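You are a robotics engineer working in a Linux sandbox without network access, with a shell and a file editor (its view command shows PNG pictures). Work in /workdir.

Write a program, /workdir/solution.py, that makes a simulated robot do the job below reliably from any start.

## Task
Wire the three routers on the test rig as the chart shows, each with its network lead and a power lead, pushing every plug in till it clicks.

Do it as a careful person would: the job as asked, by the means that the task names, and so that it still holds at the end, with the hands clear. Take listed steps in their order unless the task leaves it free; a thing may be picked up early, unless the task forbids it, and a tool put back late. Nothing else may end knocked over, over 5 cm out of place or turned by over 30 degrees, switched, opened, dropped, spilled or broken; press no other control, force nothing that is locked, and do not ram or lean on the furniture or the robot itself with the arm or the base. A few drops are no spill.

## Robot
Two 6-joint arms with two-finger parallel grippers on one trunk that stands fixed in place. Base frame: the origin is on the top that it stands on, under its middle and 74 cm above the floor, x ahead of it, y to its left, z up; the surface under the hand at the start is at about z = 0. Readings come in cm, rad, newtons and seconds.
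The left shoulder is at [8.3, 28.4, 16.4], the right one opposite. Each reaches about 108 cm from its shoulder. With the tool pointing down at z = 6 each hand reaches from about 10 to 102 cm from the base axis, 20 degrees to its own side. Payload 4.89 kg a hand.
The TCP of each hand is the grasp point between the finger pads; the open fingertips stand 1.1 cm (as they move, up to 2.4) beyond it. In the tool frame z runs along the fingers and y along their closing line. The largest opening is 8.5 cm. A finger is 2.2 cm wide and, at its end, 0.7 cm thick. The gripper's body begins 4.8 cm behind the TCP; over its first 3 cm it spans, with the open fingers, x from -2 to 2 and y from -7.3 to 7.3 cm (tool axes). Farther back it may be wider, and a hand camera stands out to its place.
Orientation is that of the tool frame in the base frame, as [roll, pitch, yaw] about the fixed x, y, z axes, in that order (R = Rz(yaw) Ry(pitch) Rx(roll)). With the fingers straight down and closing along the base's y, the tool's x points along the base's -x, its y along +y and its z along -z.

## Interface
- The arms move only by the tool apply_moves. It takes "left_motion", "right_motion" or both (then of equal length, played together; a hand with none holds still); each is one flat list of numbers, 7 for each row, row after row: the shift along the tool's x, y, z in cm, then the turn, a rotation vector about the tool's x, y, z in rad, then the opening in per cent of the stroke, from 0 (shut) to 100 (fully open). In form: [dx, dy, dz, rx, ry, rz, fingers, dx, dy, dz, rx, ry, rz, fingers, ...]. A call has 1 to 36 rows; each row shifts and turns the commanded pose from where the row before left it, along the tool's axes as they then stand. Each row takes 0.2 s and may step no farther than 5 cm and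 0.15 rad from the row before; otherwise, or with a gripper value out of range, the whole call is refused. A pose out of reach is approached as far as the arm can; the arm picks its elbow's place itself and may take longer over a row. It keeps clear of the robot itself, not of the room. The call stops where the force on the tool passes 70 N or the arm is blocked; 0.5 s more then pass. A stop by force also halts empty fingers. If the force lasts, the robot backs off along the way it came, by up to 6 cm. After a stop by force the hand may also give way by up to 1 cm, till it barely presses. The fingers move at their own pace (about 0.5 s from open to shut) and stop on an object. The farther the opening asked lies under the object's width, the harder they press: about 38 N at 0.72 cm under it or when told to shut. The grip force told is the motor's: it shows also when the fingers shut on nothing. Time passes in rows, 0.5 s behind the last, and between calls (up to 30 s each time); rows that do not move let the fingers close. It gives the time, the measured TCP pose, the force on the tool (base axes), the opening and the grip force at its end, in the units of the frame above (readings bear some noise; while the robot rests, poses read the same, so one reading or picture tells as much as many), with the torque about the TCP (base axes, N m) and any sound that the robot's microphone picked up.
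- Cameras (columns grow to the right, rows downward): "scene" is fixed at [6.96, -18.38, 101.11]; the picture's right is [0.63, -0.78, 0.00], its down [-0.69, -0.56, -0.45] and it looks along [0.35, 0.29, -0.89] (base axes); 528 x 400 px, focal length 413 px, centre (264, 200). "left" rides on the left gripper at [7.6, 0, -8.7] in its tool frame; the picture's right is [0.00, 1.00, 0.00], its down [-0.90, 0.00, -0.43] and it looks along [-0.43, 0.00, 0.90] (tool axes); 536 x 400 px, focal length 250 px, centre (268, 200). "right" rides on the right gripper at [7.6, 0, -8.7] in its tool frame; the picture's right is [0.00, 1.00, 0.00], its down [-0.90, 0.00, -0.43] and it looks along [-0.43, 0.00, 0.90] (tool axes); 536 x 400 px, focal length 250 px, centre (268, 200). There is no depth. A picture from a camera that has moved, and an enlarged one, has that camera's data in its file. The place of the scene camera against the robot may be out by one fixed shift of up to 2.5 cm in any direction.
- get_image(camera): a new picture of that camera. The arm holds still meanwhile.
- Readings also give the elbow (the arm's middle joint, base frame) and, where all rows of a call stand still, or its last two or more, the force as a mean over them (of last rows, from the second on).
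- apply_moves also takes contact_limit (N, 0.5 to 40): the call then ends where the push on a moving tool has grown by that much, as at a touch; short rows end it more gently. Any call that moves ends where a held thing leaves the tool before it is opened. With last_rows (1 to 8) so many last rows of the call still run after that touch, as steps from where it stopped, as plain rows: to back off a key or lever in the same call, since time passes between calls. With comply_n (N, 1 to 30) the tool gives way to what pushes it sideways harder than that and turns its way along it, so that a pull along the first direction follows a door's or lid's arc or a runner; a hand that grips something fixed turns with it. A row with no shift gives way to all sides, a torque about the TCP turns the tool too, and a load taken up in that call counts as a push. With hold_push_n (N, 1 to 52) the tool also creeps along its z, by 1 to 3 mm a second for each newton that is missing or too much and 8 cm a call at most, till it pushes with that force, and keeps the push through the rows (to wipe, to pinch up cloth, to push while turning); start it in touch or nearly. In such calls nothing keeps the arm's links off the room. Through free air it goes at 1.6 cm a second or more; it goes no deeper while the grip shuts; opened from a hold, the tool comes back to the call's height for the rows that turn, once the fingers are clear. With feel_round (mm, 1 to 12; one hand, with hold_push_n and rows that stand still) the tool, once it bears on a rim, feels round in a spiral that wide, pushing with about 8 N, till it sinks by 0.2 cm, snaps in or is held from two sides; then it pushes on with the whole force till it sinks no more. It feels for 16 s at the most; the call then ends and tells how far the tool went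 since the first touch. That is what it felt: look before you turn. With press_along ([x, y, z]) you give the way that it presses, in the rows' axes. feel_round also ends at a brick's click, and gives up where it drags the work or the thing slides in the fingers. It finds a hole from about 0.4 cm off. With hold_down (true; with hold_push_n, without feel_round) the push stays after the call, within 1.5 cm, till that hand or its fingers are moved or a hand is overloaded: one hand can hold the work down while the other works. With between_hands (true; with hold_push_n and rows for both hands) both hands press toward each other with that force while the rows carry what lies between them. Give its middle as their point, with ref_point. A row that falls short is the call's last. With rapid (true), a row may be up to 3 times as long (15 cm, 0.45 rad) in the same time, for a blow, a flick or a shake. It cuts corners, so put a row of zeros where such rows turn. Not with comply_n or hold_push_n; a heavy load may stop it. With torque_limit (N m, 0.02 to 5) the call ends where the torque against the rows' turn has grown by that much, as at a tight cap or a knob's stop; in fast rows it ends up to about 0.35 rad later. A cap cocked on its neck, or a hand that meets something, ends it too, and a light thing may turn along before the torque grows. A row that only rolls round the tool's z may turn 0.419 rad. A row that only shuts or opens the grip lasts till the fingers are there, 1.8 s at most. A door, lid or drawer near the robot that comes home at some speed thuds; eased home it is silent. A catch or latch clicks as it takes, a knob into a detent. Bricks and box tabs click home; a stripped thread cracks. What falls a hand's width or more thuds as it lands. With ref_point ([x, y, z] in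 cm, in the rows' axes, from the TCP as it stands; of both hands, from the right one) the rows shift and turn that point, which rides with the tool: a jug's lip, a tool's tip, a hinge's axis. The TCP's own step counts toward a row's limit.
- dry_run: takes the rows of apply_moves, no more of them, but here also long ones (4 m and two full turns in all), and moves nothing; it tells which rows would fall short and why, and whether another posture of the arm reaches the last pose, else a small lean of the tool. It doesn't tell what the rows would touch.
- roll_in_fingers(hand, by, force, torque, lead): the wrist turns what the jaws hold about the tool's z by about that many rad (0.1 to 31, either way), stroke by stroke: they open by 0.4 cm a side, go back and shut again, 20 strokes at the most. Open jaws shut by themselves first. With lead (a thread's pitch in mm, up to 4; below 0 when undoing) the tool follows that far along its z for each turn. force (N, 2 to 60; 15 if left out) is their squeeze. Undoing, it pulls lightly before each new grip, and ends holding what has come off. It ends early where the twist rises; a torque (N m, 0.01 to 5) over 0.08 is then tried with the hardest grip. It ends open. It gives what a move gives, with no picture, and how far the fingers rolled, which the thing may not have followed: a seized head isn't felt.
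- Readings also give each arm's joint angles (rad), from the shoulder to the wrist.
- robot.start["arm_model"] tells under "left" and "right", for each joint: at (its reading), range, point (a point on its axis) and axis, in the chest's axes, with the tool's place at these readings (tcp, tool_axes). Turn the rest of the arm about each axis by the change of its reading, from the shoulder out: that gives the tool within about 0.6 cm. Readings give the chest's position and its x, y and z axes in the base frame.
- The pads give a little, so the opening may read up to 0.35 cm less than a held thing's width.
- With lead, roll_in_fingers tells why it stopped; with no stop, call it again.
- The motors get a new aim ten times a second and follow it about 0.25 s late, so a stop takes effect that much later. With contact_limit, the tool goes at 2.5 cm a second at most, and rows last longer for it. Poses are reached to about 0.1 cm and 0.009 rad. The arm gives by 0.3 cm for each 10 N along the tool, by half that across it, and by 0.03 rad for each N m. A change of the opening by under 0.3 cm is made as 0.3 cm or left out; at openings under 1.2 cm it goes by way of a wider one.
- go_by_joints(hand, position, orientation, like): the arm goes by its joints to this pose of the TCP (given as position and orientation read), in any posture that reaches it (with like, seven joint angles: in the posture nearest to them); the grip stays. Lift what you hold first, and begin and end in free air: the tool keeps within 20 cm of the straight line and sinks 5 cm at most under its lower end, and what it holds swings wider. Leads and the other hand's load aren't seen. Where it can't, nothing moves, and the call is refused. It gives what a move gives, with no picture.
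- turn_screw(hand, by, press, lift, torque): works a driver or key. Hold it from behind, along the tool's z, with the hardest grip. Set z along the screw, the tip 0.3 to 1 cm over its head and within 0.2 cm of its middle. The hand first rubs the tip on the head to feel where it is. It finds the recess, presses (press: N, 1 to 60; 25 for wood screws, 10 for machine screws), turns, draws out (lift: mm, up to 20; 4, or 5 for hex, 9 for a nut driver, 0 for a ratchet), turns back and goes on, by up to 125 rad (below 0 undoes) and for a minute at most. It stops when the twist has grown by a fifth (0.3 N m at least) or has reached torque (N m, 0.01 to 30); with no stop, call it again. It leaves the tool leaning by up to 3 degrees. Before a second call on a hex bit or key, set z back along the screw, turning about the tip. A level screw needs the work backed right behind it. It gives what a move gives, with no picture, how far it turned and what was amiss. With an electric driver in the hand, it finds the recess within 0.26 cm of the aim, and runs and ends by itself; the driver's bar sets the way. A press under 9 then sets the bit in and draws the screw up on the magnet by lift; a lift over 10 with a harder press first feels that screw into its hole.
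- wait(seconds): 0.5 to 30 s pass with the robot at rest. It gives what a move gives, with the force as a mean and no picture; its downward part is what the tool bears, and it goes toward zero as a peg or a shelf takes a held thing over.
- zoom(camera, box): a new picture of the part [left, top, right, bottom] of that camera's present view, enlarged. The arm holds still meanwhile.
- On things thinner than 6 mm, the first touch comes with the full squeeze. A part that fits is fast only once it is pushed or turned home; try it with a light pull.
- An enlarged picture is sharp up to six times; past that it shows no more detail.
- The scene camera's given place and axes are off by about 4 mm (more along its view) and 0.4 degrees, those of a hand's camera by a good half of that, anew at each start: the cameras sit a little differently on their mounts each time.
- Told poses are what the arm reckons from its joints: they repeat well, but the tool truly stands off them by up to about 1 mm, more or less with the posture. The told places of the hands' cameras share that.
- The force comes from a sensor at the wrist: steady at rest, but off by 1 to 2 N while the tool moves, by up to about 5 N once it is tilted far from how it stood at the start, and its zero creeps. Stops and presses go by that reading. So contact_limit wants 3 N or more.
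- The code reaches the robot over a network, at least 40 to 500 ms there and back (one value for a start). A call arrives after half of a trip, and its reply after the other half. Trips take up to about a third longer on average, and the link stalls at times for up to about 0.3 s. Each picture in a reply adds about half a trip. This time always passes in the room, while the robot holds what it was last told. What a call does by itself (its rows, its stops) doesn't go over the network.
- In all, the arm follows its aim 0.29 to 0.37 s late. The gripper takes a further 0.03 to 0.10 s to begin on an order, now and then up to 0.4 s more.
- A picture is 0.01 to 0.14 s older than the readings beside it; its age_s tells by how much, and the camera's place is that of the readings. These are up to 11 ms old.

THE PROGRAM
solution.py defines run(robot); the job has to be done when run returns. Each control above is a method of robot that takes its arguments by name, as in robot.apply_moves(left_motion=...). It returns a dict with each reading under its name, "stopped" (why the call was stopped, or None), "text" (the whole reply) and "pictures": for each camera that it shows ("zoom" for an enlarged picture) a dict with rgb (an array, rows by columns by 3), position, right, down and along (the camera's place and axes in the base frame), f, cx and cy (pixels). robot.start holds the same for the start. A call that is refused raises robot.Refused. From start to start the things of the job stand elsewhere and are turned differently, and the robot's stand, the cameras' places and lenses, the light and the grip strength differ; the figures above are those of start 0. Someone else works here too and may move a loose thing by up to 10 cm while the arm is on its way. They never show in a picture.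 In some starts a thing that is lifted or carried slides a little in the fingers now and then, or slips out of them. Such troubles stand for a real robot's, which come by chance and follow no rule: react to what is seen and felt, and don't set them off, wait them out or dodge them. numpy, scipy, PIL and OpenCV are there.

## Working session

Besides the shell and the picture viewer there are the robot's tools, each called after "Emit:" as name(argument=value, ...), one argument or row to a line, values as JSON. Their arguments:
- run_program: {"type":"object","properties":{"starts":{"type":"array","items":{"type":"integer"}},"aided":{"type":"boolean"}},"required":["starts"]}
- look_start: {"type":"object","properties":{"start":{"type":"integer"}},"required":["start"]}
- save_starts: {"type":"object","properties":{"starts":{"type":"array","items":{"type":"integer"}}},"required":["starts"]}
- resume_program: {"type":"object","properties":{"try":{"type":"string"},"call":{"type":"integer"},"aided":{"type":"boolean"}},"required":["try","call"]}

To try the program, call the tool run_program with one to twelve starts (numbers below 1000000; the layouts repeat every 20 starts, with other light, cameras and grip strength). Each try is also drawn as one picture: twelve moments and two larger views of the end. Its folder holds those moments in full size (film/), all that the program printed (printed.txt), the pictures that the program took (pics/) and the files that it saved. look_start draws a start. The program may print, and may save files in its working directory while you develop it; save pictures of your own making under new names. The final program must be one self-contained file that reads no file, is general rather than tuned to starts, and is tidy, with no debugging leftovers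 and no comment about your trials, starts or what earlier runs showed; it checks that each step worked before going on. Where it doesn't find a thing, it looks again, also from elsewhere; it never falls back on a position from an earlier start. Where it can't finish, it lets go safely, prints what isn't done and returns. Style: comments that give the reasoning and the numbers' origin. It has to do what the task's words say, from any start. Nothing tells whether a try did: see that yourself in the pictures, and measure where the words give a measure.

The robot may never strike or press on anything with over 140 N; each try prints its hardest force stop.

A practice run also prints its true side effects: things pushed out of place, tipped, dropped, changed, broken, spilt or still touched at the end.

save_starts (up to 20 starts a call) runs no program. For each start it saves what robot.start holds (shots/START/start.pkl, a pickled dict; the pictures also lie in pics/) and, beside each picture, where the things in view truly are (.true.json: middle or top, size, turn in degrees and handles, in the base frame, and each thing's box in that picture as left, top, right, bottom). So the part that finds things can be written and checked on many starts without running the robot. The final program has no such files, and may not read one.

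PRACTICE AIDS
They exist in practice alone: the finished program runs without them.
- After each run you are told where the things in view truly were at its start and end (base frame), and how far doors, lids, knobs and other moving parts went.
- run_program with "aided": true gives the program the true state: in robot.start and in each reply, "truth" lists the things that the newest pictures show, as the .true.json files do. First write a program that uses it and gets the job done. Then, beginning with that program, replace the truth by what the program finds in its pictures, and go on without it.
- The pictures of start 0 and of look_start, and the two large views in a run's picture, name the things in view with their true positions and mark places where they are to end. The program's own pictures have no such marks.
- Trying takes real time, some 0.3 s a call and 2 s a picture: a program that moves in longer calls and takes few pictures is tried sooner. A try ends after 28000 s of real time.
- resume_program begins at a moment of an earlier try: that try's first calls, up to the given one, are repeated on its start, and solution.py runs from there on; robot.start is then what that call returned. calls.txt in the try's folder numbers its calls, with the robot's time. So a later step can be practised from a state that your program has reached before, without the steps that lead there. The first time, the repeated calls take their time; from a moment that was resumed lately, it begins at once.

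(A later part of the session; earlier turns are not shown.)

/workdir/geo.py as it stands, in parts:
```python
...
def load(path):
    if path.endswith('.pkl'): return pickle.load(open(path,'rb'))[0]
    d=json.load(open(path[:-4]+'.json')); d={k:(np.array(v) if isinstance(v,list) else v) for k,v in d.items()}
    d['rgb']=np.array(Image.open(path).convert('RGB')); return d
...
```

Emit:
run_program(
  starts=[1,3,6,8,13,18],
  aided=true,
)

```text
start 1: the program ran to its end; ended at 23 s after 15 calls; force stops 0; side effects: none; picture: runs/015_start1/film.png
truly, at the start (base frame, cm): yellow network lead middle [33.5, 9.9, 1.7]; yellow network plug middle [33.8, 27.2, 2.0], turned -1.0 degrees; yellow network plug middle [33.1, -7.3, 2.0], turned 179.0 degrees; green network lead middle [29.9, -10.0, 1.7]; green network plug middle [30.3, 8.7, 2.0], turned -1.0 degrees; green network plug middle [29.5, -28.8, 2.0], turned 179.0 degrees; red network lead middle [26.9, -3.0, 1.7]; red network plug middle [27.4, 26.8, 2.0], turned -1.0 degrees; red network plug middle [26.2, -32.7, 2.0], turned 179.0 degrees; black power lead middle [23.7, 2.1, 1.6]; black power plug middle [24.3, 28.2, 2.0], turned -1.0 degrees; black power plug middle [23.2, -24.0, 2.0], turned 179.0 degrees; black power lead middle [20.3, -7.8, 1.6]; black power plug middle [20.9, 18.2, 2.0], turned -1.0 degrees; black power plug middle [19.8, -33.9, 2.0], turned 179.0 degrees; black power lead middle [17.5, -0.8, 1.6]
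truly, at the end (base frame, cm): yellow network lead middle [33.5, 9.9, 1.7]; yellow network plug middle [33.8, 27.2, 2.0], turned -1.0 degrees; yellow network plug middle [33.1, -7.3, 2.0], turned 179.0 degrees; green network lead middle [29.9, -10.0, 1.7]; green network plug middle [30.3, 8.7, 2.0], turned -1.0 degrees; green network plug middle [29.5, -28.8, 2.0], turned 179.0 degrees; red network lead middle [26.9, -3.0, 1.7]; red network plug middle [27.4, 26.8, 2.0], turned -1.0 degrees; red network plug middle [26.2, -32.7, 2.0], turned 179.0 degrees; black power lead middle [23.7, 2.1, 1.6]; black power plug middle [24.3, 28.2, 2.0], turned -1.0 degrees; black power plug middle [23.2, -24.0, 2.0], turned 179.0 degrees; black power lead middle [20.3, -7.8, 1.6]; black power plug middle [20.9, 18.2, 2.0], turned -1.0 degrees; black power plug middle [19.8, -33.9, 2.0], turned 179.0 degrees; black power lead middle [17.5, -0.8, 1.6]

start 3: the program ran to its end; ended at 20 s after 15 calls; force stops 0; side effects: none; picture: runs/015_start3/film.png
truly, at the start (base frame, cm): yellow network lead middle [32.6, 9.5, 1.7]; yellow network plug middle [32.4, 26.8, 2.0], turned 1.0 degrees; yellow network plug middle [32.8, -7.7, 2.0], turned -179.0 degrees; green network lead middle [29.7, -10.5, 1.7]; green network plug middle [29.4, 8.2, 2.0], turned 1.0 degrees; green network plug middle [29.9, -29.3, 2.0], turned -179.0 degrees; red network lead middle [26.4, -3.6, 1.7]; red network plug middle [26.0, 26.2, 2.0], turned 1.0 degrees; red network plug middle [26.7, -33.3, 2.0], turned -179.0 degrees; black power lead middle [23.0, 1.4, 1.6]; black power plug middle [22.8, 27.5, 2.0], turned 1.0 degrees; black power plug middle [23.4, -24.7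, 2.0], turned -179.0 degrees; black power lead middle [20.0, -8.6, 1.6]; black power plug middle [19.7, 17.4, 2.0], turned 1.0 degrees; black power plug middle [20.3, -34.7, 2.0], turned -179.0 degrees; black power lead middle [16.9, -1.7, 1.6]
truly, at the end (base frame, cm): yellow network lead middle [32.6, 9.5, 1.7]; yellow network plug middle [32.4, 26.8, 2.0], turned 1.0 degrees; yellow network plug middle [32.8, -7.7, 2.0], turned -179.0 degrees; green network lead middle [29.7, -10.5, 1.7]; green network plug middle [29.4, 8.2, 2.0], turned 1.0 degrees; green network plug middle [29.9, -29.3, 2.0], turned -179.0 degrees; red network lead middle [26.4, -3.6, 1.7]; red network plug middle [26.0, 26.2, 2.0], turned 1.0 degrees; red network plug middle [26.7, -33.3, 2.0], turned -179.0 degrees; black power lead middle [23.0, 1.4, 1.6]; black power plug middle [22.8, 27.5, 2.0], turned 1.0 degrees; black power plug middle [23.4, -24.7, 2.0], turned -179.0 degrees; black power lead middle [20.0, -8.6, 1.6]; black power plug middle [19.7, 17.4, 2.0], turned 1.0 degrees; black power plug middle [20.3, -34.7, 2.0], turned -179.0 degrees; black power lead middle [16.9, -1.7, 1.6]

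start 6: the program ran to its end; ended at 19 s after 15 calls; force stops 0; side effects: none; picture: runs/015_start6/film.png
truly, at the start (base frame, cm): yellow network lead middle [38.4, -1.2, 1.7]; yellow network plug middle [38.4, 16.0, 2.0], turned 0.0 degrees; yellow network plug middle [38.4, -18.5, 2.0], turned -180.0 degrees; green network lead middle [35.2, -21.2, 1.7]; green network plug middle [35.2, -2.5, 2.0], turned 0.0 degrees; green network plug middle [35.2, -40.0, 2.0], turned -180.0 degrees; red network lead middle [32.0, -14.2, 1.7]; red network plug middle [32.0, 15.5, 2.0], turned 0.0 degrees; red network plug middle [32.0, -44.0, 2.0], turned -180.0 degrees; black power lead middle [28.8, -9.2, 1.6]; black power plug middle [28.8, 16.8, 2.0], turned 0.0 degrees; black power plug middle [28.8, -35.3, 2.0], turned -180.0 degrees; black power lead middle [25.6, -19.2, 1.6]; black power plug middle [25.6, 6.8, 2.0], turned 0.0 degrees; black power plug middle [25.6, -45.3, 2.0], turned -180.0 degrees; black power lead middle [22.6, -12.2, 1.6]
truly, at the end (base frame, cm): yellow network lead middle [38.4, -1.2, 1.7]; yellow network plug middle [38.4, 16.0, 2.0], turned 0.0 degrees; yellow network plug middle [38.4, -18.5, 2.0], turned -180.0 degrees; green network lead middle [35.2, -21.2, 1.7]; green network plug middle [35.2, -2.5, 2.0], turned 0.0 degrees; green network plug middle [35.2, -40.0, 2.0], turned -180.0 degrees; red network lead middle [32.0, -14.2, 1.7]; red network plug middle [32.0, 15.5, 2.0], turned 0.0 degrees; red network plug middle [32.0, -44.0, 2.0], turned -180.0 degrees; black power lead middle [28.8, -9.2, 1.6]; black power plug middle [28.8, 16.8, 2.0], turned 0.0 degrees; black power plug middle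 [28.8, -35.3, 2.0], turned -180.0 degrees; black power lead middle [25.6, -19.2, 1.6]; black power plug middle [25.6, 6.8, 2.0], turned 0.0 degrees; black power plug middle [25.6, -45.3, 2.0], turned -180.0 degrees; black power lead middle [22.6, -12.2, 1.6]

start 8: the program ran to its end; ended at 19 s after 15 calls; force stops 0; side effects: none; picture: runs/015_start8/film.png
truly, at the start (base frame, cm): yellow network lead middle [38.5, 4.0, 1.7]; yellow network plug middle [38.8, 21.2, 2.0], turned -1.0 degrees; yellow network plug middle [38.1, -13.3, 2.0], turned 179.0 degrees; green network lead middle [34.9, -16.0, 1.7]; green network plug middle [35.2, 2.8, 2.0], turned -1.0 degrees; green network plug middle [34.5, -34.7, 2.0], turned 179.0 degrees; red network lead middle [31.8, -8.9, 1.7]; red network plug middle [32.4, 20.9, 2.0], turned -1.0 degrees; red network plug middle [31.2, -38.6, 2.0], turned 179.0 degrees; black power lead middle [28.6, -3.8, 1.6]; black power plug middle [29.2, 22.2, 2.0], turned -1.0 degrees; black power plug middle [28.2, -29.9, 2.0], turned 179.0 degrees; black power lead middle [25.2, -13.8, 1.6]; black power plug middle [25.8, 12.3, 2.0], turned -1.0 degrees; black power plug middle [24.7, -39.8, 2.0], turned 179.0 degrees; black power lead middle [22.4, -6.7, 1.6]
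truly, at the end (base frame, cm): yellow network lead middle [38.5, 4.0, 1.7]; yellow network plug middle [38.8, 21.2, 2.0], turned -1.0 degrees; yellow network plug middle [38.1, -13.3, 2.0], turned 179.0 degrees; green network lead middle [34.9, -16.0, 1.7]; green network plug middle [35.2, 2.8, 2.0], turned -1.0 degrees; green network plug middle [34.5, -34.7, 2.0], turned 179.0 degrees; red network lead middle [31.8, -8.9, 1.7]; red network plug middle [32.4, 20.9, 2.0], turned -1.0 degrees; red network plug middle [31.2, -38.6, 2.0], turned 179.0 degrees; black power lead middle [28.6, -3.8, 1.6]; black power plug middle [29.2, 22.2, 2.0], turned -1.0 degrees; black power plug middle [28.2, -29.9, 2.0], turned 179.0 degrees; black power lead middle [25.2, -13.8, 1.6]; black power plug middle [25.8, 12.3, 2.0], turned -1.0 degrees; black power plug middle [24.7, -39.8, 2.0], turned 179.0 degrees; black power lead middle [22.4, -6.7, 1.6]

start 13: the program ran to its end; ended at 25 s after 15 calls; force stops 0; side effects: none; picture: runs/015_start13/film.png
truly, at the start (base frame, cm): yellow network lead middle [33.0, 0.1, 1.7]; yellow network plug middle [32.9, 17.4, 2.0], turned 1.0 degrees; yellow network plug middle [33.2, -17.1, 2.0], turned -179.0 degrees; green network lead middle [30.0, -19.9, 1.7]; green network plug middle [29.8, -1.1, 2.0], turned 1.0 degrees; green network plug middle [30.2, -38.6, 2.0], turned -179.0 degrees; red network lead middle [26.8, -12.9, 1.7]; red network plug middle [26.5, 16.8, 2.0], turned 1.0 degrees; red network plug middle [27.0, -42.7, 2.0], turned -179.0 degrees; black power lead middle [23.4, -7.9, 1.6]; black power plug middle [23.3, 18.1, 2.0], turned 1.0 degrees; black power plug middle [23.7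, -34.0, 2.0], turned -179.0 degrees; black power lead middle [20.3, -18.0, 1.6]; black power plug middle [20.1, 8.1, 2.0], turned 1.0 degrees; black power plug middle [20.6, -44.1, 2.0], turned -179.0 degrees; black power lead middle [17.3, -11.0, 1.6]
truly, at the end (base frame, cm): yellow network lead middle [33.0, 0.1, 1.7]; yellow network plug middle [32.9, 17.4, 2.0], turned 1.0 degrees; yellow network plug middle [33.2, -17.1, 2.0], turned -179.0 degrees; green network lead middle [30.0, -19.9, 1.7]; green network plug middle [29.8, -1.1, 2.0], turned 1.0 degrees; green network plug middle [30.2, -38.6, 2.0], turned -179.0 degrees; red network lead middle [26.8, -12.9, 1.7]; red network plug middle [26.5, 16.8, 2.0], turned 1.0 degrees; red network plug middle [27.0, -42.7, 2.0], turned -179.0 degrees; black power lead middle [23.4, -7.9, 1.6]; black power plug middle [23.3, 18.1, 2.0], turned 1.0 degrees; black power plug middle [23.7, -34.0, 2.0], turned -179.0 degrees; black power lead middle [20.3, -18.0, 1.6]; black power plug middle [20.1, 8.1, 2.0], turned 1.0 degrees; black power plug middle [20.6, -44.1, 2.0], turned -179.0 degrees; black power lead middle [17.3, -11.0, 1.6]

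start 18: the program ran to its end; ended at 25 s after 15 calls; force stops 0; side effects: none; picture: runs/015_start18/film.png
truly, at the start (base frame, cm): yellow network lead middle [37.8, 19.2, 1.7]; yellow network plug middle [37.8, 36.4, 2.0], turned 0.0 degrees; yellow network plug middle [37.8, 1.9, 2.0], turned -180.0 degrees; green network lead middle [34.6, -0.8, 1.7]; green network plug middle [34.6, 17.9, 2.0], turned 0.0 degrees; green network plug middle [34.6, -19.6, 2.0], turned -180.0 degrees; red network lead middle [31.4, 6.2, 1.7]; red network plug middle [31.4, 35.9, 2.0], turned 0.0 degrees; black power lead middle [28.1, 11.2, 1.6]; black power plug middle [28.2, 37.2, 2.0], turned 0.0 degrees; black power lead middle [24.9, 1.2, 1.6]; black power plug middle [25.0, 27.2, 2.0], turned 0.0 degrees; black power lead middle [22.0, 8.2, 1.6]; black power plug middle [22.0, 34.2, 2.0], turned 0.0 degrees; wiring chart middle [64.9, 3.8, 14.8], turned -89.0 degrees; router test rig middle [38.2, 6.2, 4.1], turned -90.0 degrees
truly, at the end (base frame, cm): yellow network lead middle [37.8, 19.2, 1.7]; yellow network plug middle [37.8, 36.4, 2.0], turned 0.0 degrees; yellow network plug middle [37.8, 1.9, 2.0], turned -180.0 degrees; green network lead middle [34.6, -0.8, 1.7]; green network plug middle [34.6, 17.9, 2.0], turned 0.0 degrees; green network plug middle [34.6, -19.6, 2.0], turned -180.0 degrees; red network lead middle [31.4, 6.2, 1.7]; red network plug middle [31.4, 35.9, 2.0], turned 0.0 degrees; red network plug middle [31.4, -23.6, 2.0], turned -180.0 degrees; black power lead middle [28.1, 11.2, 1.6]; black power plug middle [28.2, 37.2, 2.0], turned 0.0 degrees; black power plug middle [28.2, -14.9, 2.0], turned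 -180.0 degrees; black power lead middle [24.9, 1.2, 1.6]; black power plug middle [25.0, 27.2, 2.0], turned 0.0 degrees; black power plug middle [25.0, -24.9, 2.0], turned -180.0 degrees; black power lead middle [22.0, 8.2, 1.6]
```

```bash
cd /workdir; ls; cat lib0.py; cat geo.py; cat mont.py; cat solution.py; ls runs; ls runs/015_start1/pics
```

```text
ba0.pkl
ba0.py
geo.py
lib0.py
mont.py
pics
pk.py
runs
sheet.py
shots
solution.py
start0
view
import numpy as np, pickle
from scipy.spatial.transform import Rotation as Rot
DOWN=np.array([[-1.,0,0],[0,1,0],[0,0,-1]])
def Rz(a): return Rot.from_euler('z',a).as_matrix()
def Ry(a): return Rot.from_euler('y',a).as_matrix()
def Rx(a): return Rot.from_euler('x',a).as_matrix()
class B:
    def __init__(s,robot):
        s.r=robot; s.last=robot.start; s.op={'left':100,'right':100}; s.n=0; s.log=[]
    def pose(s,h):
        return np.array(s.last[h+'_position'],float), Rot.from_euler('xyz',s.last[h+'_orientation']).as_matrix()
    def rows(s,h,p,R,step=4.0,ang=0.14):
        p0,R0=s.pose(h); p=np.array(p,float)
        rv=Rot.from_matrix(R0.T@R).as_rotvec()
        n=int(max(1,np.ceil(np.linalg.norm(p-p0)/step),np.ceil(np.linalg.norm(rv)/ang)))
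        out=[];Rc=R0
        for i in range(n):
            out+= list(Rc.T@((p-p0)/n))+list(rv/n)+[s.op[h]]
            Rc=Rc@Rot.from_rotvec(rv/n).as_matrix()
        return [float(v) for v in out]
    def go(s,h,p,R,op=None,step=4.0,**kw):
        if op is not None: s.op[h]=op
        r=s.r.apply_moves(**{h+'_motion':s.rows(h,p,R,step)},**kw)
        s.last=r
        pp,RR=s.pose(h)
        print('go',h,np.round(p,2),'->',pp,'rot err',np.round(Rot.from_matrix(R.T@RR).as_rotvec(),3),'F',r[h+'_contact_force'],'w',r[h+'_gripper_width'],r['stopped'],list(r.get('pictures',{})))
        return r
    def pic(s,cam,name,box=None):
        r=s.r.get_image(camera=cam) if box is None else s.r.zoom(camera=cam,box=box)
        p=r['pictures'][cam if box is None else 'zoom']
        pickle.dump((p,r.get('truth'),{k:v for k,v in s.last.items() if k not in('pictures',)}),open(name+'.pkl','wb'))
        return p
def box(p,X,zoom):
    d=np.asarray(X,float)-p['position']; z=d@p['along']
    u=p['cx']+p['f']*(d@p['right'])/z; v=p['cy']+p['f']*(d@p['down'])/z
    w,h=536/zoom,400/zoom
    l=min(max(u-w/2,0),536-w); t=min(max(v-h/2,0),400-h)
    return [int(round(l)),int(round(t)),int(round(l+w)),int(round(t+h))]
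def campose(b,h):
    p,R=b.pose(h)
    return dict(position=p+R@[7.6,0,-8.7],right=R@[0,1,0],down=R@[-.903,0,-.43],along=R@[-.43,0,.903],f=249.7,cx=268,cy=200)
def show(r,h='left'):
    t=[l for l in r['text'].split('\n') if not l.startswith(('left_','right_','clock','chest','left joints','right joints'))]
    print('   ',r['clock'],r[h+'_position'],r[h+'_orientation'],'F',r[h+'_contact_force'],'T',r[h+'_wrist_torque'],'w',r[h+'_gripper_width'],r[h+'_grip_force'],t)
class C:
    """tracks the commanded pose"""
    def __init__(s,robot,h,op):
        s.r=robot; s.h=h; s.op=op; r=robot.wait(seconds=0.5); s.p=np.array(r[h+'_position']); s.R=Rot.from_euler('xyz',r[h+'_orientation']).as_matrix()
    def go(s,p,R,step=4.0,still=0,**kw):
        p=np.array(p,float); rv=Rot.from_matrix(s.R.T@R).as_rotvec()
        n=int(max(1,np.ceil(np.linalg.norm(p-s.p)/step),np.ceil(np.linalg.norm(rv)/0.14)))
        out=[];Rc=s.R
        for i in range(n):
            out+= list(Rc.T@((p-s.p)/n))+list(rv/n)+[s.op]; Rc=Rc@Rot.from_rotvec(rv/n).as_matrix()
        out+=([0]*6+[s.op])*still
        r=s.r.apply_moves(**{s.h+'_motion':[float(v) for v in out]},**kw)
        if r['stopped']:
            d=p-s.p; t=(np.array(r[s.h+'_position'])-s.p)@d/(d@d); p=s.p+t*d
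        s.p,s.R=p,R
        return r
import numpy as np, cv2, pickle, json
from PIL import Image
from scipy.spatial.transform import Rotation as Rot
def load(path):
    if path.endswith('.pkl'): return pickle.load(open(path,'rb'))[0]
    d=json.load(open(path[:-4]+'.json')); d={k:(np.array(v) if isinstance(v,list) else v) for k,v in d.items()}
    d['rgb']=np.array(Image.open(path).convert('RGB')); return d
def proj(p,X):
    d=np.asarray(X,float)-p['position']; z=d@p['along']
    return np.stack([p['cx']+p['f']*(d@p['right'])/z,p['cy']+p['f']*(d@p['down'])/z],-1)
def ray(p,uv):
    uv=np.asarray(uv,float)
    return p['along']+((uv[...,0:1]-p['cx'])*p['right']+(uv[...,1:2]-p['cy'])*p['down'])/p['f']
def rect(p,o,a,b,na,nb,res):
    g=np.asarray(o,float)+((np.arange(int(round(na/res)))+.5)*res)[None,:,None]*np.asarray(a,float)+((np.arange(int(round(nb/res)))+.5)*res)[:,None,None]*np.asarray(b,float)
    uv=(proj(p,g)-.5).astype(np.float32)
    return cv2.remap(p['rgb'],uv[...,0],uv[...,1],cv2.INTER_CUBIC)
def tri(ps,uvs):
    A=np.zeros((3,3));b=np.zeros(3)
    for p,uv in zip(ps,uvs):
        d=ray(p,uv);d/=np.linalg.norm(d);M=np.eye(3)-np.outer(d,d);A+=M;b+=M@p['position']
    return np.linalg.solve(A,b)
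import sys, numpy as np, cv2
from PIL import Image
# usage: mont.py out cols [r] files...   (r: rotate by 180)
out=sys.argv[1]; cols=int(sys.argv[2]); fs=sys.argv[3:]
rot=False; sc=1
while fs[0] in('r',) or fs[0].startswith('x'):
    if fs[0]=='r': rot=True
    else: sc=float(fs[0][1:])
    fs=fs[1:]
ims=[]
for f in fs:
    im=np.array(Image.open(f).convert('RGB'))
    if rot: im=im[::-1,::-1].copy()
    if sc!=1: im=cv2.resize(im,None,fx=sc,fy=sc,interpolation=cv2.INTER_CUBIC if sc>1 else cv2.INTER_AREA)
    cv2.putText(im,f.split('/')[-1][:-4],(4,14),0,0.45,(255,0,255),1)
    ims.append(im)
H=max(i.shape[0] for i in ims);W=max(i.shape[1] for i in ims)
ims=[np.pad(i,((0,H-i.shape[0]+2),(0,W-i.shape[1]+2),(0,0))) for i in ims]
while len(ims)%cols: ims.append(np.zeros_like(ims[0]))
Image.fromarray(np.vstack([np.hstack(ims[i:i+cols]) for i in range(0,len(ims),cols)])).save('view/'+out+'.png')
import numpy as np, pickle
from scipy.spatial.transform import Rotation as Rot
DOWN=np.array([[-1.,0,0],[0,1,0],[0,0,-1]])
def Rz(a): return Rot.from_euler('z',a).as_matrix()
def Ry(a): return Rot.from_euler('y',a).as_matrix()
def Rx(a): return Rot.from_euler('x',a).as_matrix()
class B:
    def __init__(s,robot):
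        s.r=robot; s.last=robot.start; s.op={'left':100,'right':100}; s.n=0; s.log=[]
    def pose(s,h):
        return np.array(s.last[h+'_position'],float), Rot.from_euler('xyz',s.last[h+'_orientation']).as_matrix()
    def rows(s,h,p,R,step=4.0,ang=0.14):
        p0,R0=s.pose(h); p=np.array(p,float)
        rv=Rot.from_matrix(R0.T@R).as_rotvec()
        n=int(max(1,np.ceil(np.linalg.norm(p-p0)/step),np.ceil(np.linalg.norm(rv)/ang)))
        out=[];Rc=R0
        for i in range(n):
            out+= list(Rc.T@((p-p0)/n))+list(rv/n)+[s.op[h]]
            Rc=Rc@Rot.from_rotvec(rv/n).as_matrix()
        return [float(v) for v in out]
    def go(s,h,p,R,op=None,step=4.0,**kw):
        if op is not None: s.op[h]=op
        r=s.r.apply_moves(**{h+'_motion':s.rows(h,p,R,step)},**kw)
        s.last=r
        pp,RR=s.pose(h)
        print('go',h,np.round(p,2),'->',pp,'rot err',np.round(Rot.from_matrix(R.T@RR).as_rotvec(),3),'F',r[h+'_contact_force'],'w',r[h+'_gripper_width'],r['stopped'],list(r.get('pictures',{})))
        return r
    def pic(s,cam,name,box=None):
        r=s.r.get_image(camera=cam) if box is None else s.r.zoom(camera=cam,box=box)
        p=r['pictures'][cam if box is None else 'zoom']
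        pickle.dump((p,r.get('truth'),{k:v for k,v in s.last.items() if k not in('pictures',)}),open(name+'.pkl','wb'))
        return p
def box(p,X,zoom):
    d=np.asarray(X,float)-p['position']; z=d@p['along']
    u=p['cx']+p['f']*(d@p['right'])/z; v=p['cy']+p['f']*(d@p['down'])/z
    w,h=536/zoom,400/zoom
    l=min(max(u-w/2,0),536-w); t=min(max(v-h/2,0),400-h)
    return [int(round(l)),int(round(t)),int(round(l+w)),int(round(t+h))]
def campose(b,h):
    p,R=b.pose(h)
    return dict(position=p+R@[7.6,0,-8.7],right=R@[0,1,0],down=R@[-.903,0,-.43],along=R@[-.43,0,.903],f=249.7,cx=268,cy=200)
def show(r,h='left'):
    t=[l for l in r['text'].split('\n') if not l.startswith(('left_','right_','clock','chest','left joints','right joints'))]
    print('   ',r['clock'],r[h+'_position'],r[h+'_orientation'],'F',r[h+'_contact_force'],'T',r[h+'_wrist_torque'],'w',r[h+'_gripper_width'],r[h+'_grip_force'],t)
class C:
    """tracks the commanded pose"""
    def __init__(s,robot,h,op):
        s.r=robot; s.h=h; s.op=op; r=robot.wait(seconds=0.5); s.p=np.array(r[h+'_position']); s.R=Rot.from_euler('xyz',r[h+'_orientation']).as_matrix()
    def go(s,p,R,step=4.0,still=0,**kw):
        p=np.array(p,float); rv=Rot.from_matrix(s.R.T@R).as_rotvec()
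        n=int(max(1,np.ceil(np.linalg.norm(p-s.p)/step),np.ceil(np.linalg.norm(rv)/0.14)))
        out=[];Rc=s.R
        for i in range(n):
            out+= list(Rc.T@((p-s.p)/n))+list(rv/n)+[s.op]; Rc=Rc@Rot.from_rotvec(rv/n).as_matrix()
        out+=([0]*6+[s.op])*still
        r=s.r.apply_moves(**{s.h+'_motion':[float(v) for v in out]},**kw)
        if r['stopped']:
            d=p-s.p; t=(np.array(r[s.h+'_position'])-s.p)@d/(d@d); p=s.p+t*d
        s.p,s.R=p,R
        return r
def run(robot):
    L=C(robot,'left',100); Rr=C(robot,'right',100)
    for c,sg in ((L,1),(Rr,-1)):
        c.go([c.p[0],c.p[1],37],c.R)
        c.go([36,sg*45,37],DOWN)
    L.go([31,0,24],Ry(-0.45)@DOWN,still=1); robot.get_image(camera='left')
    L.go([35,18,28],Ry(0.25)@DOWN,still=1); robot.get_image(camera='left'); robot.zoom(camera='left',box=[89,0,447,267])
    L.go([36,45,37],DOWN)
    Rr.go([35,-22,28],Ry(0.25)@DOWN,still=1); robot.get_image(camera='right'); robot.zoom(camera='right',box=[89,0,447,267])
002_start1
003_start0
004_start0
005_start0
006_start0
007_start0
008_start0
009_start0
010_start0
011_start0
012_start0
013_start0
014_start13
015_start1
015_start13
015_start18
015_start3
015_start6
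015_start8
000_left.json
000_left.png
000_right.json
000_right.png
000_scene.json
000_scene.png
010_left.json
010_left.png
012_left.json
012_left.png
013_zoom.json
013_zoom.png
017_right.json
017_right.png
018_zoom.json
018_zoom.png
```

```bash
cd /workdir; cat ba0.py; cat pk.py; cat runs/015_start1/calls.txt; cat runs/015_start1/printed.txt | head -50
```

```text
from geo import *
from scipy.optimize import least_squares
from scipy.signal import fftconvolve
R='runs/004_start0/'
Y={0:[41.1,38.4,35.35,30.9],1:[24.25,21.45,18.7,15.9],2:[10.15,7.45,4.4,-0.1],3:[-6.8,-10,-13.15],4:[-18.9,-21.6,-24.7,-29.15]}
def sym(p,c,rw,rh,res=0.02):
    c=np.array(c,float)
    for it,S in enumerate([0.5,0.1]):
        n=1.8
        im=rect(p,c+[0,n,n],[0,-1,0],[0,0,-1],2*n,2*n,res).astype(np.float32)
        im=cv2.GaussianBlur(im,(0,0),1.2)
        im=im-cv2.GaussianBlur(im,(0,0),6)
        N=im.shape[0]; a=int(rw/res); b=int(rh/res); s=int(S/res)
        best=np.zeros((2*s+1,2*s+1))
        for i in range(-s,s+1):
            for j in range(-s,s+1):
                P=im[N//2+i-b:N//2+i+b,N//2+j-a:N//2+j+a]
                best[i+s,j+s]=(P*P[::-1,::-1]).sum()
        i,j=np.unravel_index(best.argmax(),best.shape)
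        i=min(max(i,1),2*s-1);j=min(max(j,1),2*s-1)
        di=(best[i-1,j]-best[i+1,j])/(2*(best[i-1,j]+best[i+1,j]-2*best[i,j])); dj=(best[i,j-1]-best[i,j+1])/(2*(best[i,j-1]+best[i,j+1]-2*best[i,j]))
        c=c+[0,-(j-s+dj)*res,-(i-s+di)*res]
    return c
obs=[];names=[]
for i in range(5):
    for k in range(3):
        p,_,last=pickle.load(open(R+f'face{i*3+k}.pkl','rb'))
        T=np.array(last['left_position']);RT=Rot.from_euler('xyz',last['left_orientation']).as_matrix()
        if i==0: print(RT.T@(p['position']-T),RT.T@p['right'],RT.T@p['along'])
        for j,y in enumerate(Y[i]):
            rnd=(i==3) or (i%2==0 and j==3)
            c=sym(p,[45.2,y,4.7],*( (0.55,0.55) if rnd else (0.85,0.65)))
            if (i,j) not in names: names.append((i,j))
            obs.append((names.index((i,j)),p,proj(p,c),i*3+k))
pickle.dump((obs,names),open('ba0.pkl','wb'))
def corr(p,m):
    C=np.stack([p['right'],p['down'],p['along']],1)
    q=dict(p);q['position']=p['position']+C@m[:3];C2=C@Rot.from_rotvec(m[3:6]).as_matrix()
    q['right'],q['down'],q['along']=C2.T
    return q
def res(x):
    P=x[6:].reshape(-1,3)
    return np.concatenate([(proj(corr(p,x[:6]),P[n])-uv) for n,p,uv,_ in obs]+[x[:3]/0.25*0.3,x[3:6]/0.004*0.3])
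x0=np.concatenate([np.zeros(6),np.array([[45.2,Y[i][j],4.8] for i,j in names]).ravel()])
s=least_squares(res,x0)
np.set_printoptions(precision=3,suppress=True,linewidth=150)
print(s.x[:6],np.sqrt(np.mean(s.fun[:-6]**2)),np.abs(s.fun[:-6]).max())
for n,P in zip(names,s.x[6:].reshape(-1,3)): print(n,P)
print(np.sqrt(np.diag(np.linalg.inv(s.jac.T@s.jac)))[:9]*0.3)
import sys
from geo import *
out=sys.argv[1]; cols=int(sys.argv[2]); R=sys.argv[3]
ims=[]
for k in sys.argv[4:]:
    p=load(f'{R}/{k}.pkl'); im=p['rgb']
    if im.shape[1]==536: im=im[::-1,::-1]
    o=np.zeros((402,538,3),np.uint8); o[:im.shape[0],:im.shape[1]]=im[:402,:538]
    cv2.putText(o,k,(4,14),0,0.45,(255,0,255),1); ims.append(o)
while len(ims)%cols: ims.append(np.zeros_like(ims[0]))
Image.fromarray(np.vstack([np.hstack(ims[i:i+cols]) for i in range(0,len(ims),cols)])).save('view/'+out+'.png')
1 1.2 s wait
2 2.5 s wait
3 3.8 s apply_moves
4 6.2 s apply_moves
5 7.3 s apply_moves
6 9.6 s apply_moves
7 13.1 s apply_moves
8 13.5 s get_image
9 15.7 s apply_moves
10 16.1 s get_image
11 16.5 s zoom
12 19.2 s apply_moves
13 21.7 s apply_moves
14 22.2 s get_image
15 22.7 s zoom
```

```bash
cd /workdir; python mont.py a 3 r runs/015_start{1,3,6,8,13,18}/pics/010_left.png; python mont.py b 3 r runs/015_start{1,3,6,8,13,18}/pics/012_left.png;  python mont.py c 3 r runs/015_start{1,3,6,8,13,18}/pics/017_right.png
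```

```text
(no output)
```

View /workdir/view/a.png

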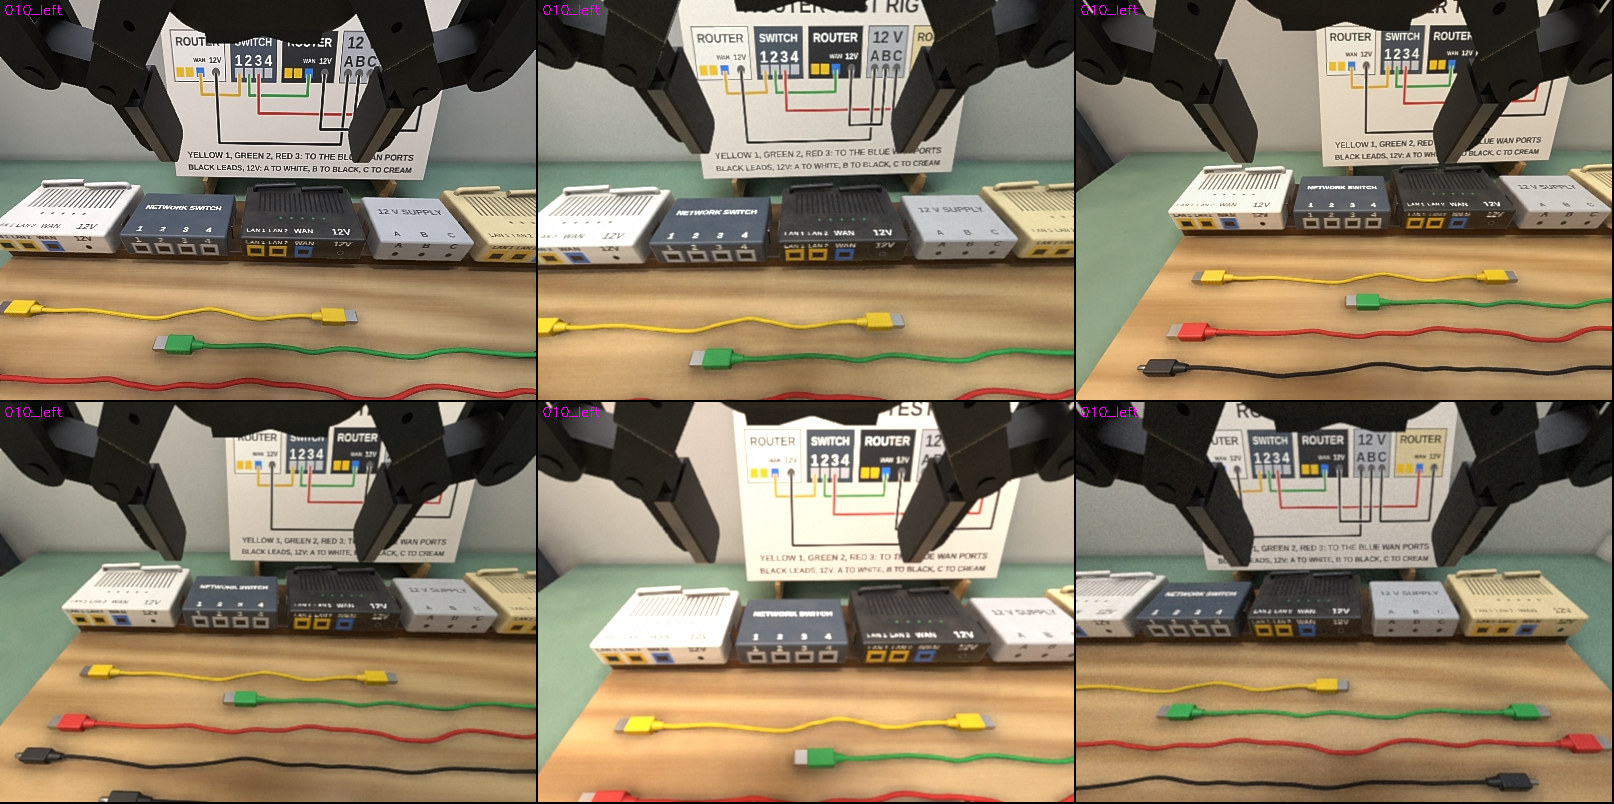

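View /workdir/view/b.png

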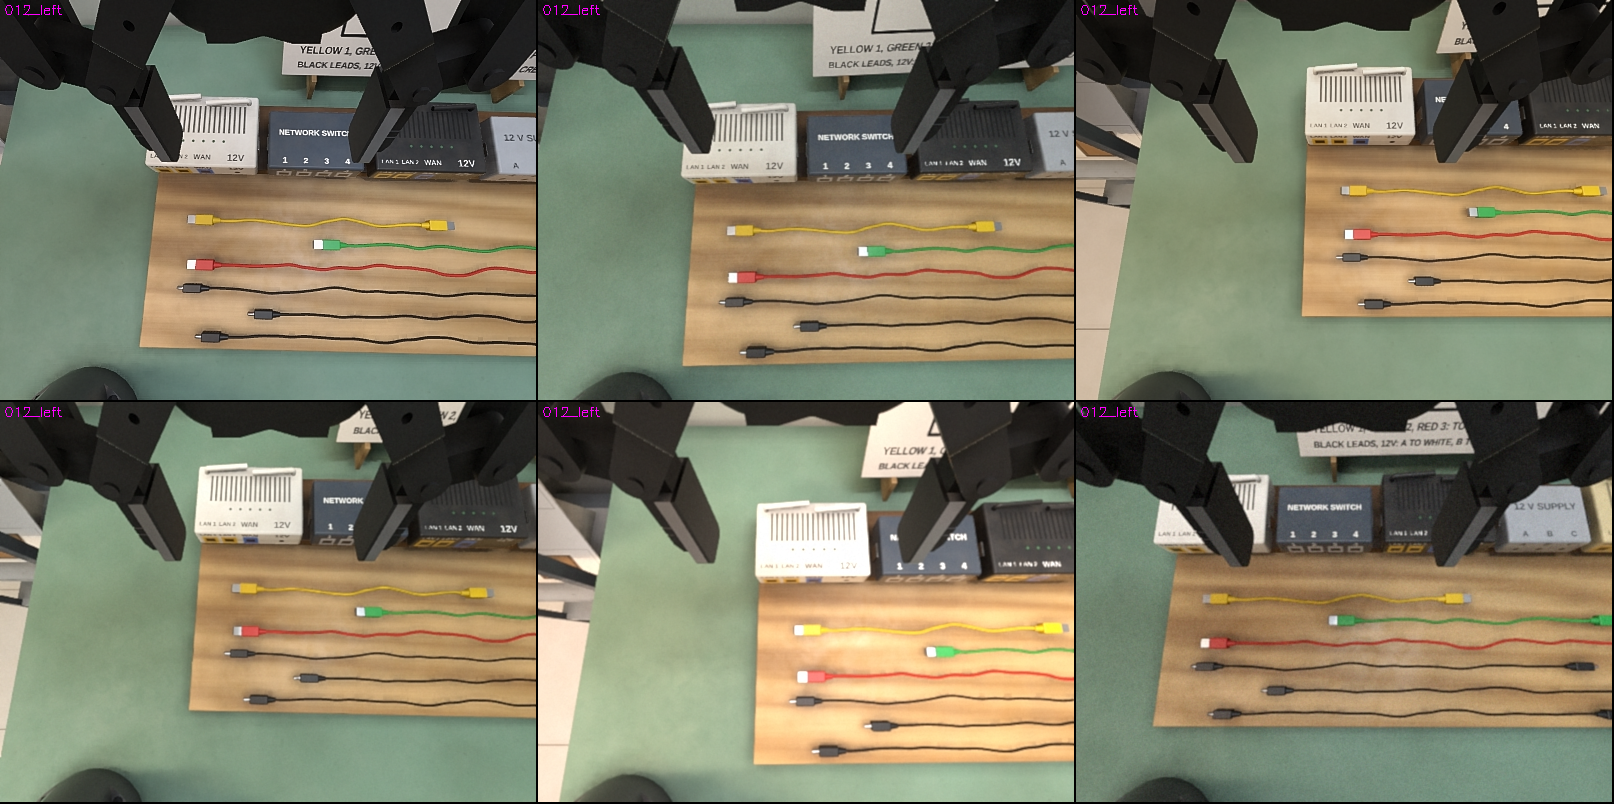

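View /workdir/view/c.png

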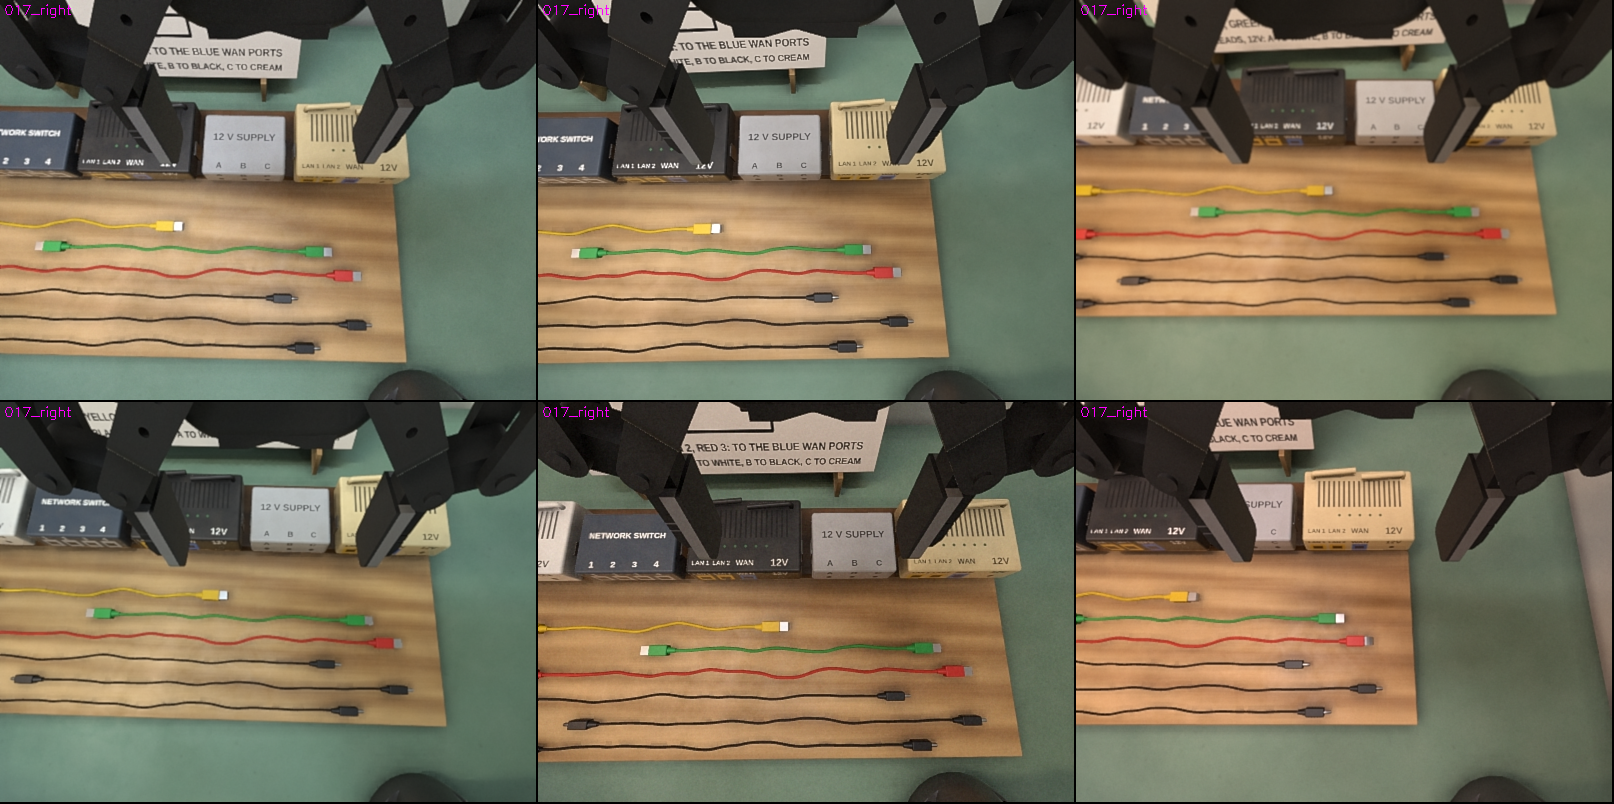

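```bash
cd /workdir; ls runs/005_start0 runs/010_start0 runs/011_start0 runs/003_start0 | grep pkl | tr '\n' ' '; python - <<'E'
import json,glob
for s in range(20):
    f=glob.glob(f'shots/{s}/pics/*scene*.true.json')[0]
    d=json.load(open(f))
    if s==0: print(json.dumps(d)[:1500])
    break
E
```

```text
chart.pkl chartz.pkl l0.pkl plug0.pkl plug0z.pkl plug1.pkl r0.pkl s0.pkl sock0.pkl sock1.pkl sock2.pkl sock3.pkl sock4.pkl a0.pkl a1.pkl a2.pkl a3.pkl a4.pkl a5.pkl a6.pkl a7.pkl a8.pkl a9.pkl b0.pkl b1.pkl b2.pkl b3.pkl b4.pkl b5.pkl c0.pkl c1.pkl c2.pkl c3.pkl {"time_s": 0.0, "things": [{"name": "yellow network lead", "centre": [38.4, 18.8, 1.7], "corners": [[38.4, 33.8, 2.0], [38.4, 3.7, 2.0], [38.4, 3.7, 2.0], [38.4, 33.8, 2.0]], "top_z": 2.0, "box": [192, 177, 274, 242]}, {"name": "yellow network plug", "centre": [38.4, 36.0, 2.0], "size": [1.5, 1.2, 4.9], "yaw": 0.0, "tilt": 90, "foot_top_z": [1.4, 2.6], "box": [178, 167, 192, 179]}, {"name": "yellow network plug", "centre": [38.4, 1.5, 2.0], "size": [1.5, 1.2, 4.9], "yaw": -180.0, "tilt": 90, "foot_top_z": [1.4, 2.6], "box": [274, 241, 290, 255]}, {"name": "green network lead", "centre": [35.2, -1.3, 1.7], "corners": [[35.2, 15.3, 2.0], [35.2, -17.8, 2.0], [35.2, -17.8, 2.0], [35.2, 15.3, 2.0]], "top_z": 2.0, "box": [234, 225, 336, 306]}, {"name": "green network plug", "centre": [35.2, 17.5, 2.0], "size": [1.5, 1.2, 4.9], "yaw": 0.0, "tilt": 90, "foot_top_z": [1.4, 2.6], "box": [219, 213, 235, 226]}, {"name": "green network plug", "centre": [35.2, -20.0, 2.0], "size": [1.5, 1.2, 4.9], "yaw": -180.0, "tilt": 90, "foot_top_z": [1.4, 2.6], "box": [335, 304, 353, 320]}, {"name": "red network lead", "centre": [32.0, 5.7, 1.7], "corners": [[32.0, 33.3, 2.0], [32.0, -21.8, 2.0], [32.0, -21.8, 2.0], [32.0, 33.3, 2.0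]], "top_z": 2.0, "box": [177, 194, 341, 327]}, {"name": "red network plug", "centre": [32.0, 35.5, 2.0], "size": [1.5, 1.2, 4.9], "yaw": 0.0, "tilt": 90, "foot_top_z": [1.4, 2.6], "box": [163, 183, 178, 196]}, {"name": "red network plug", "centre": [32.0, -24.0, 2.0], "siz
```

```bash
cd /workdir; python pk.py a 3 runs/005_start0 a0 a1 a2 a3 a4 a5 a6 a7 a8; python pk.py b 3 runs/010_start0 b0 b1 b2 b3 b4 b5
```

```text
(no output)
```

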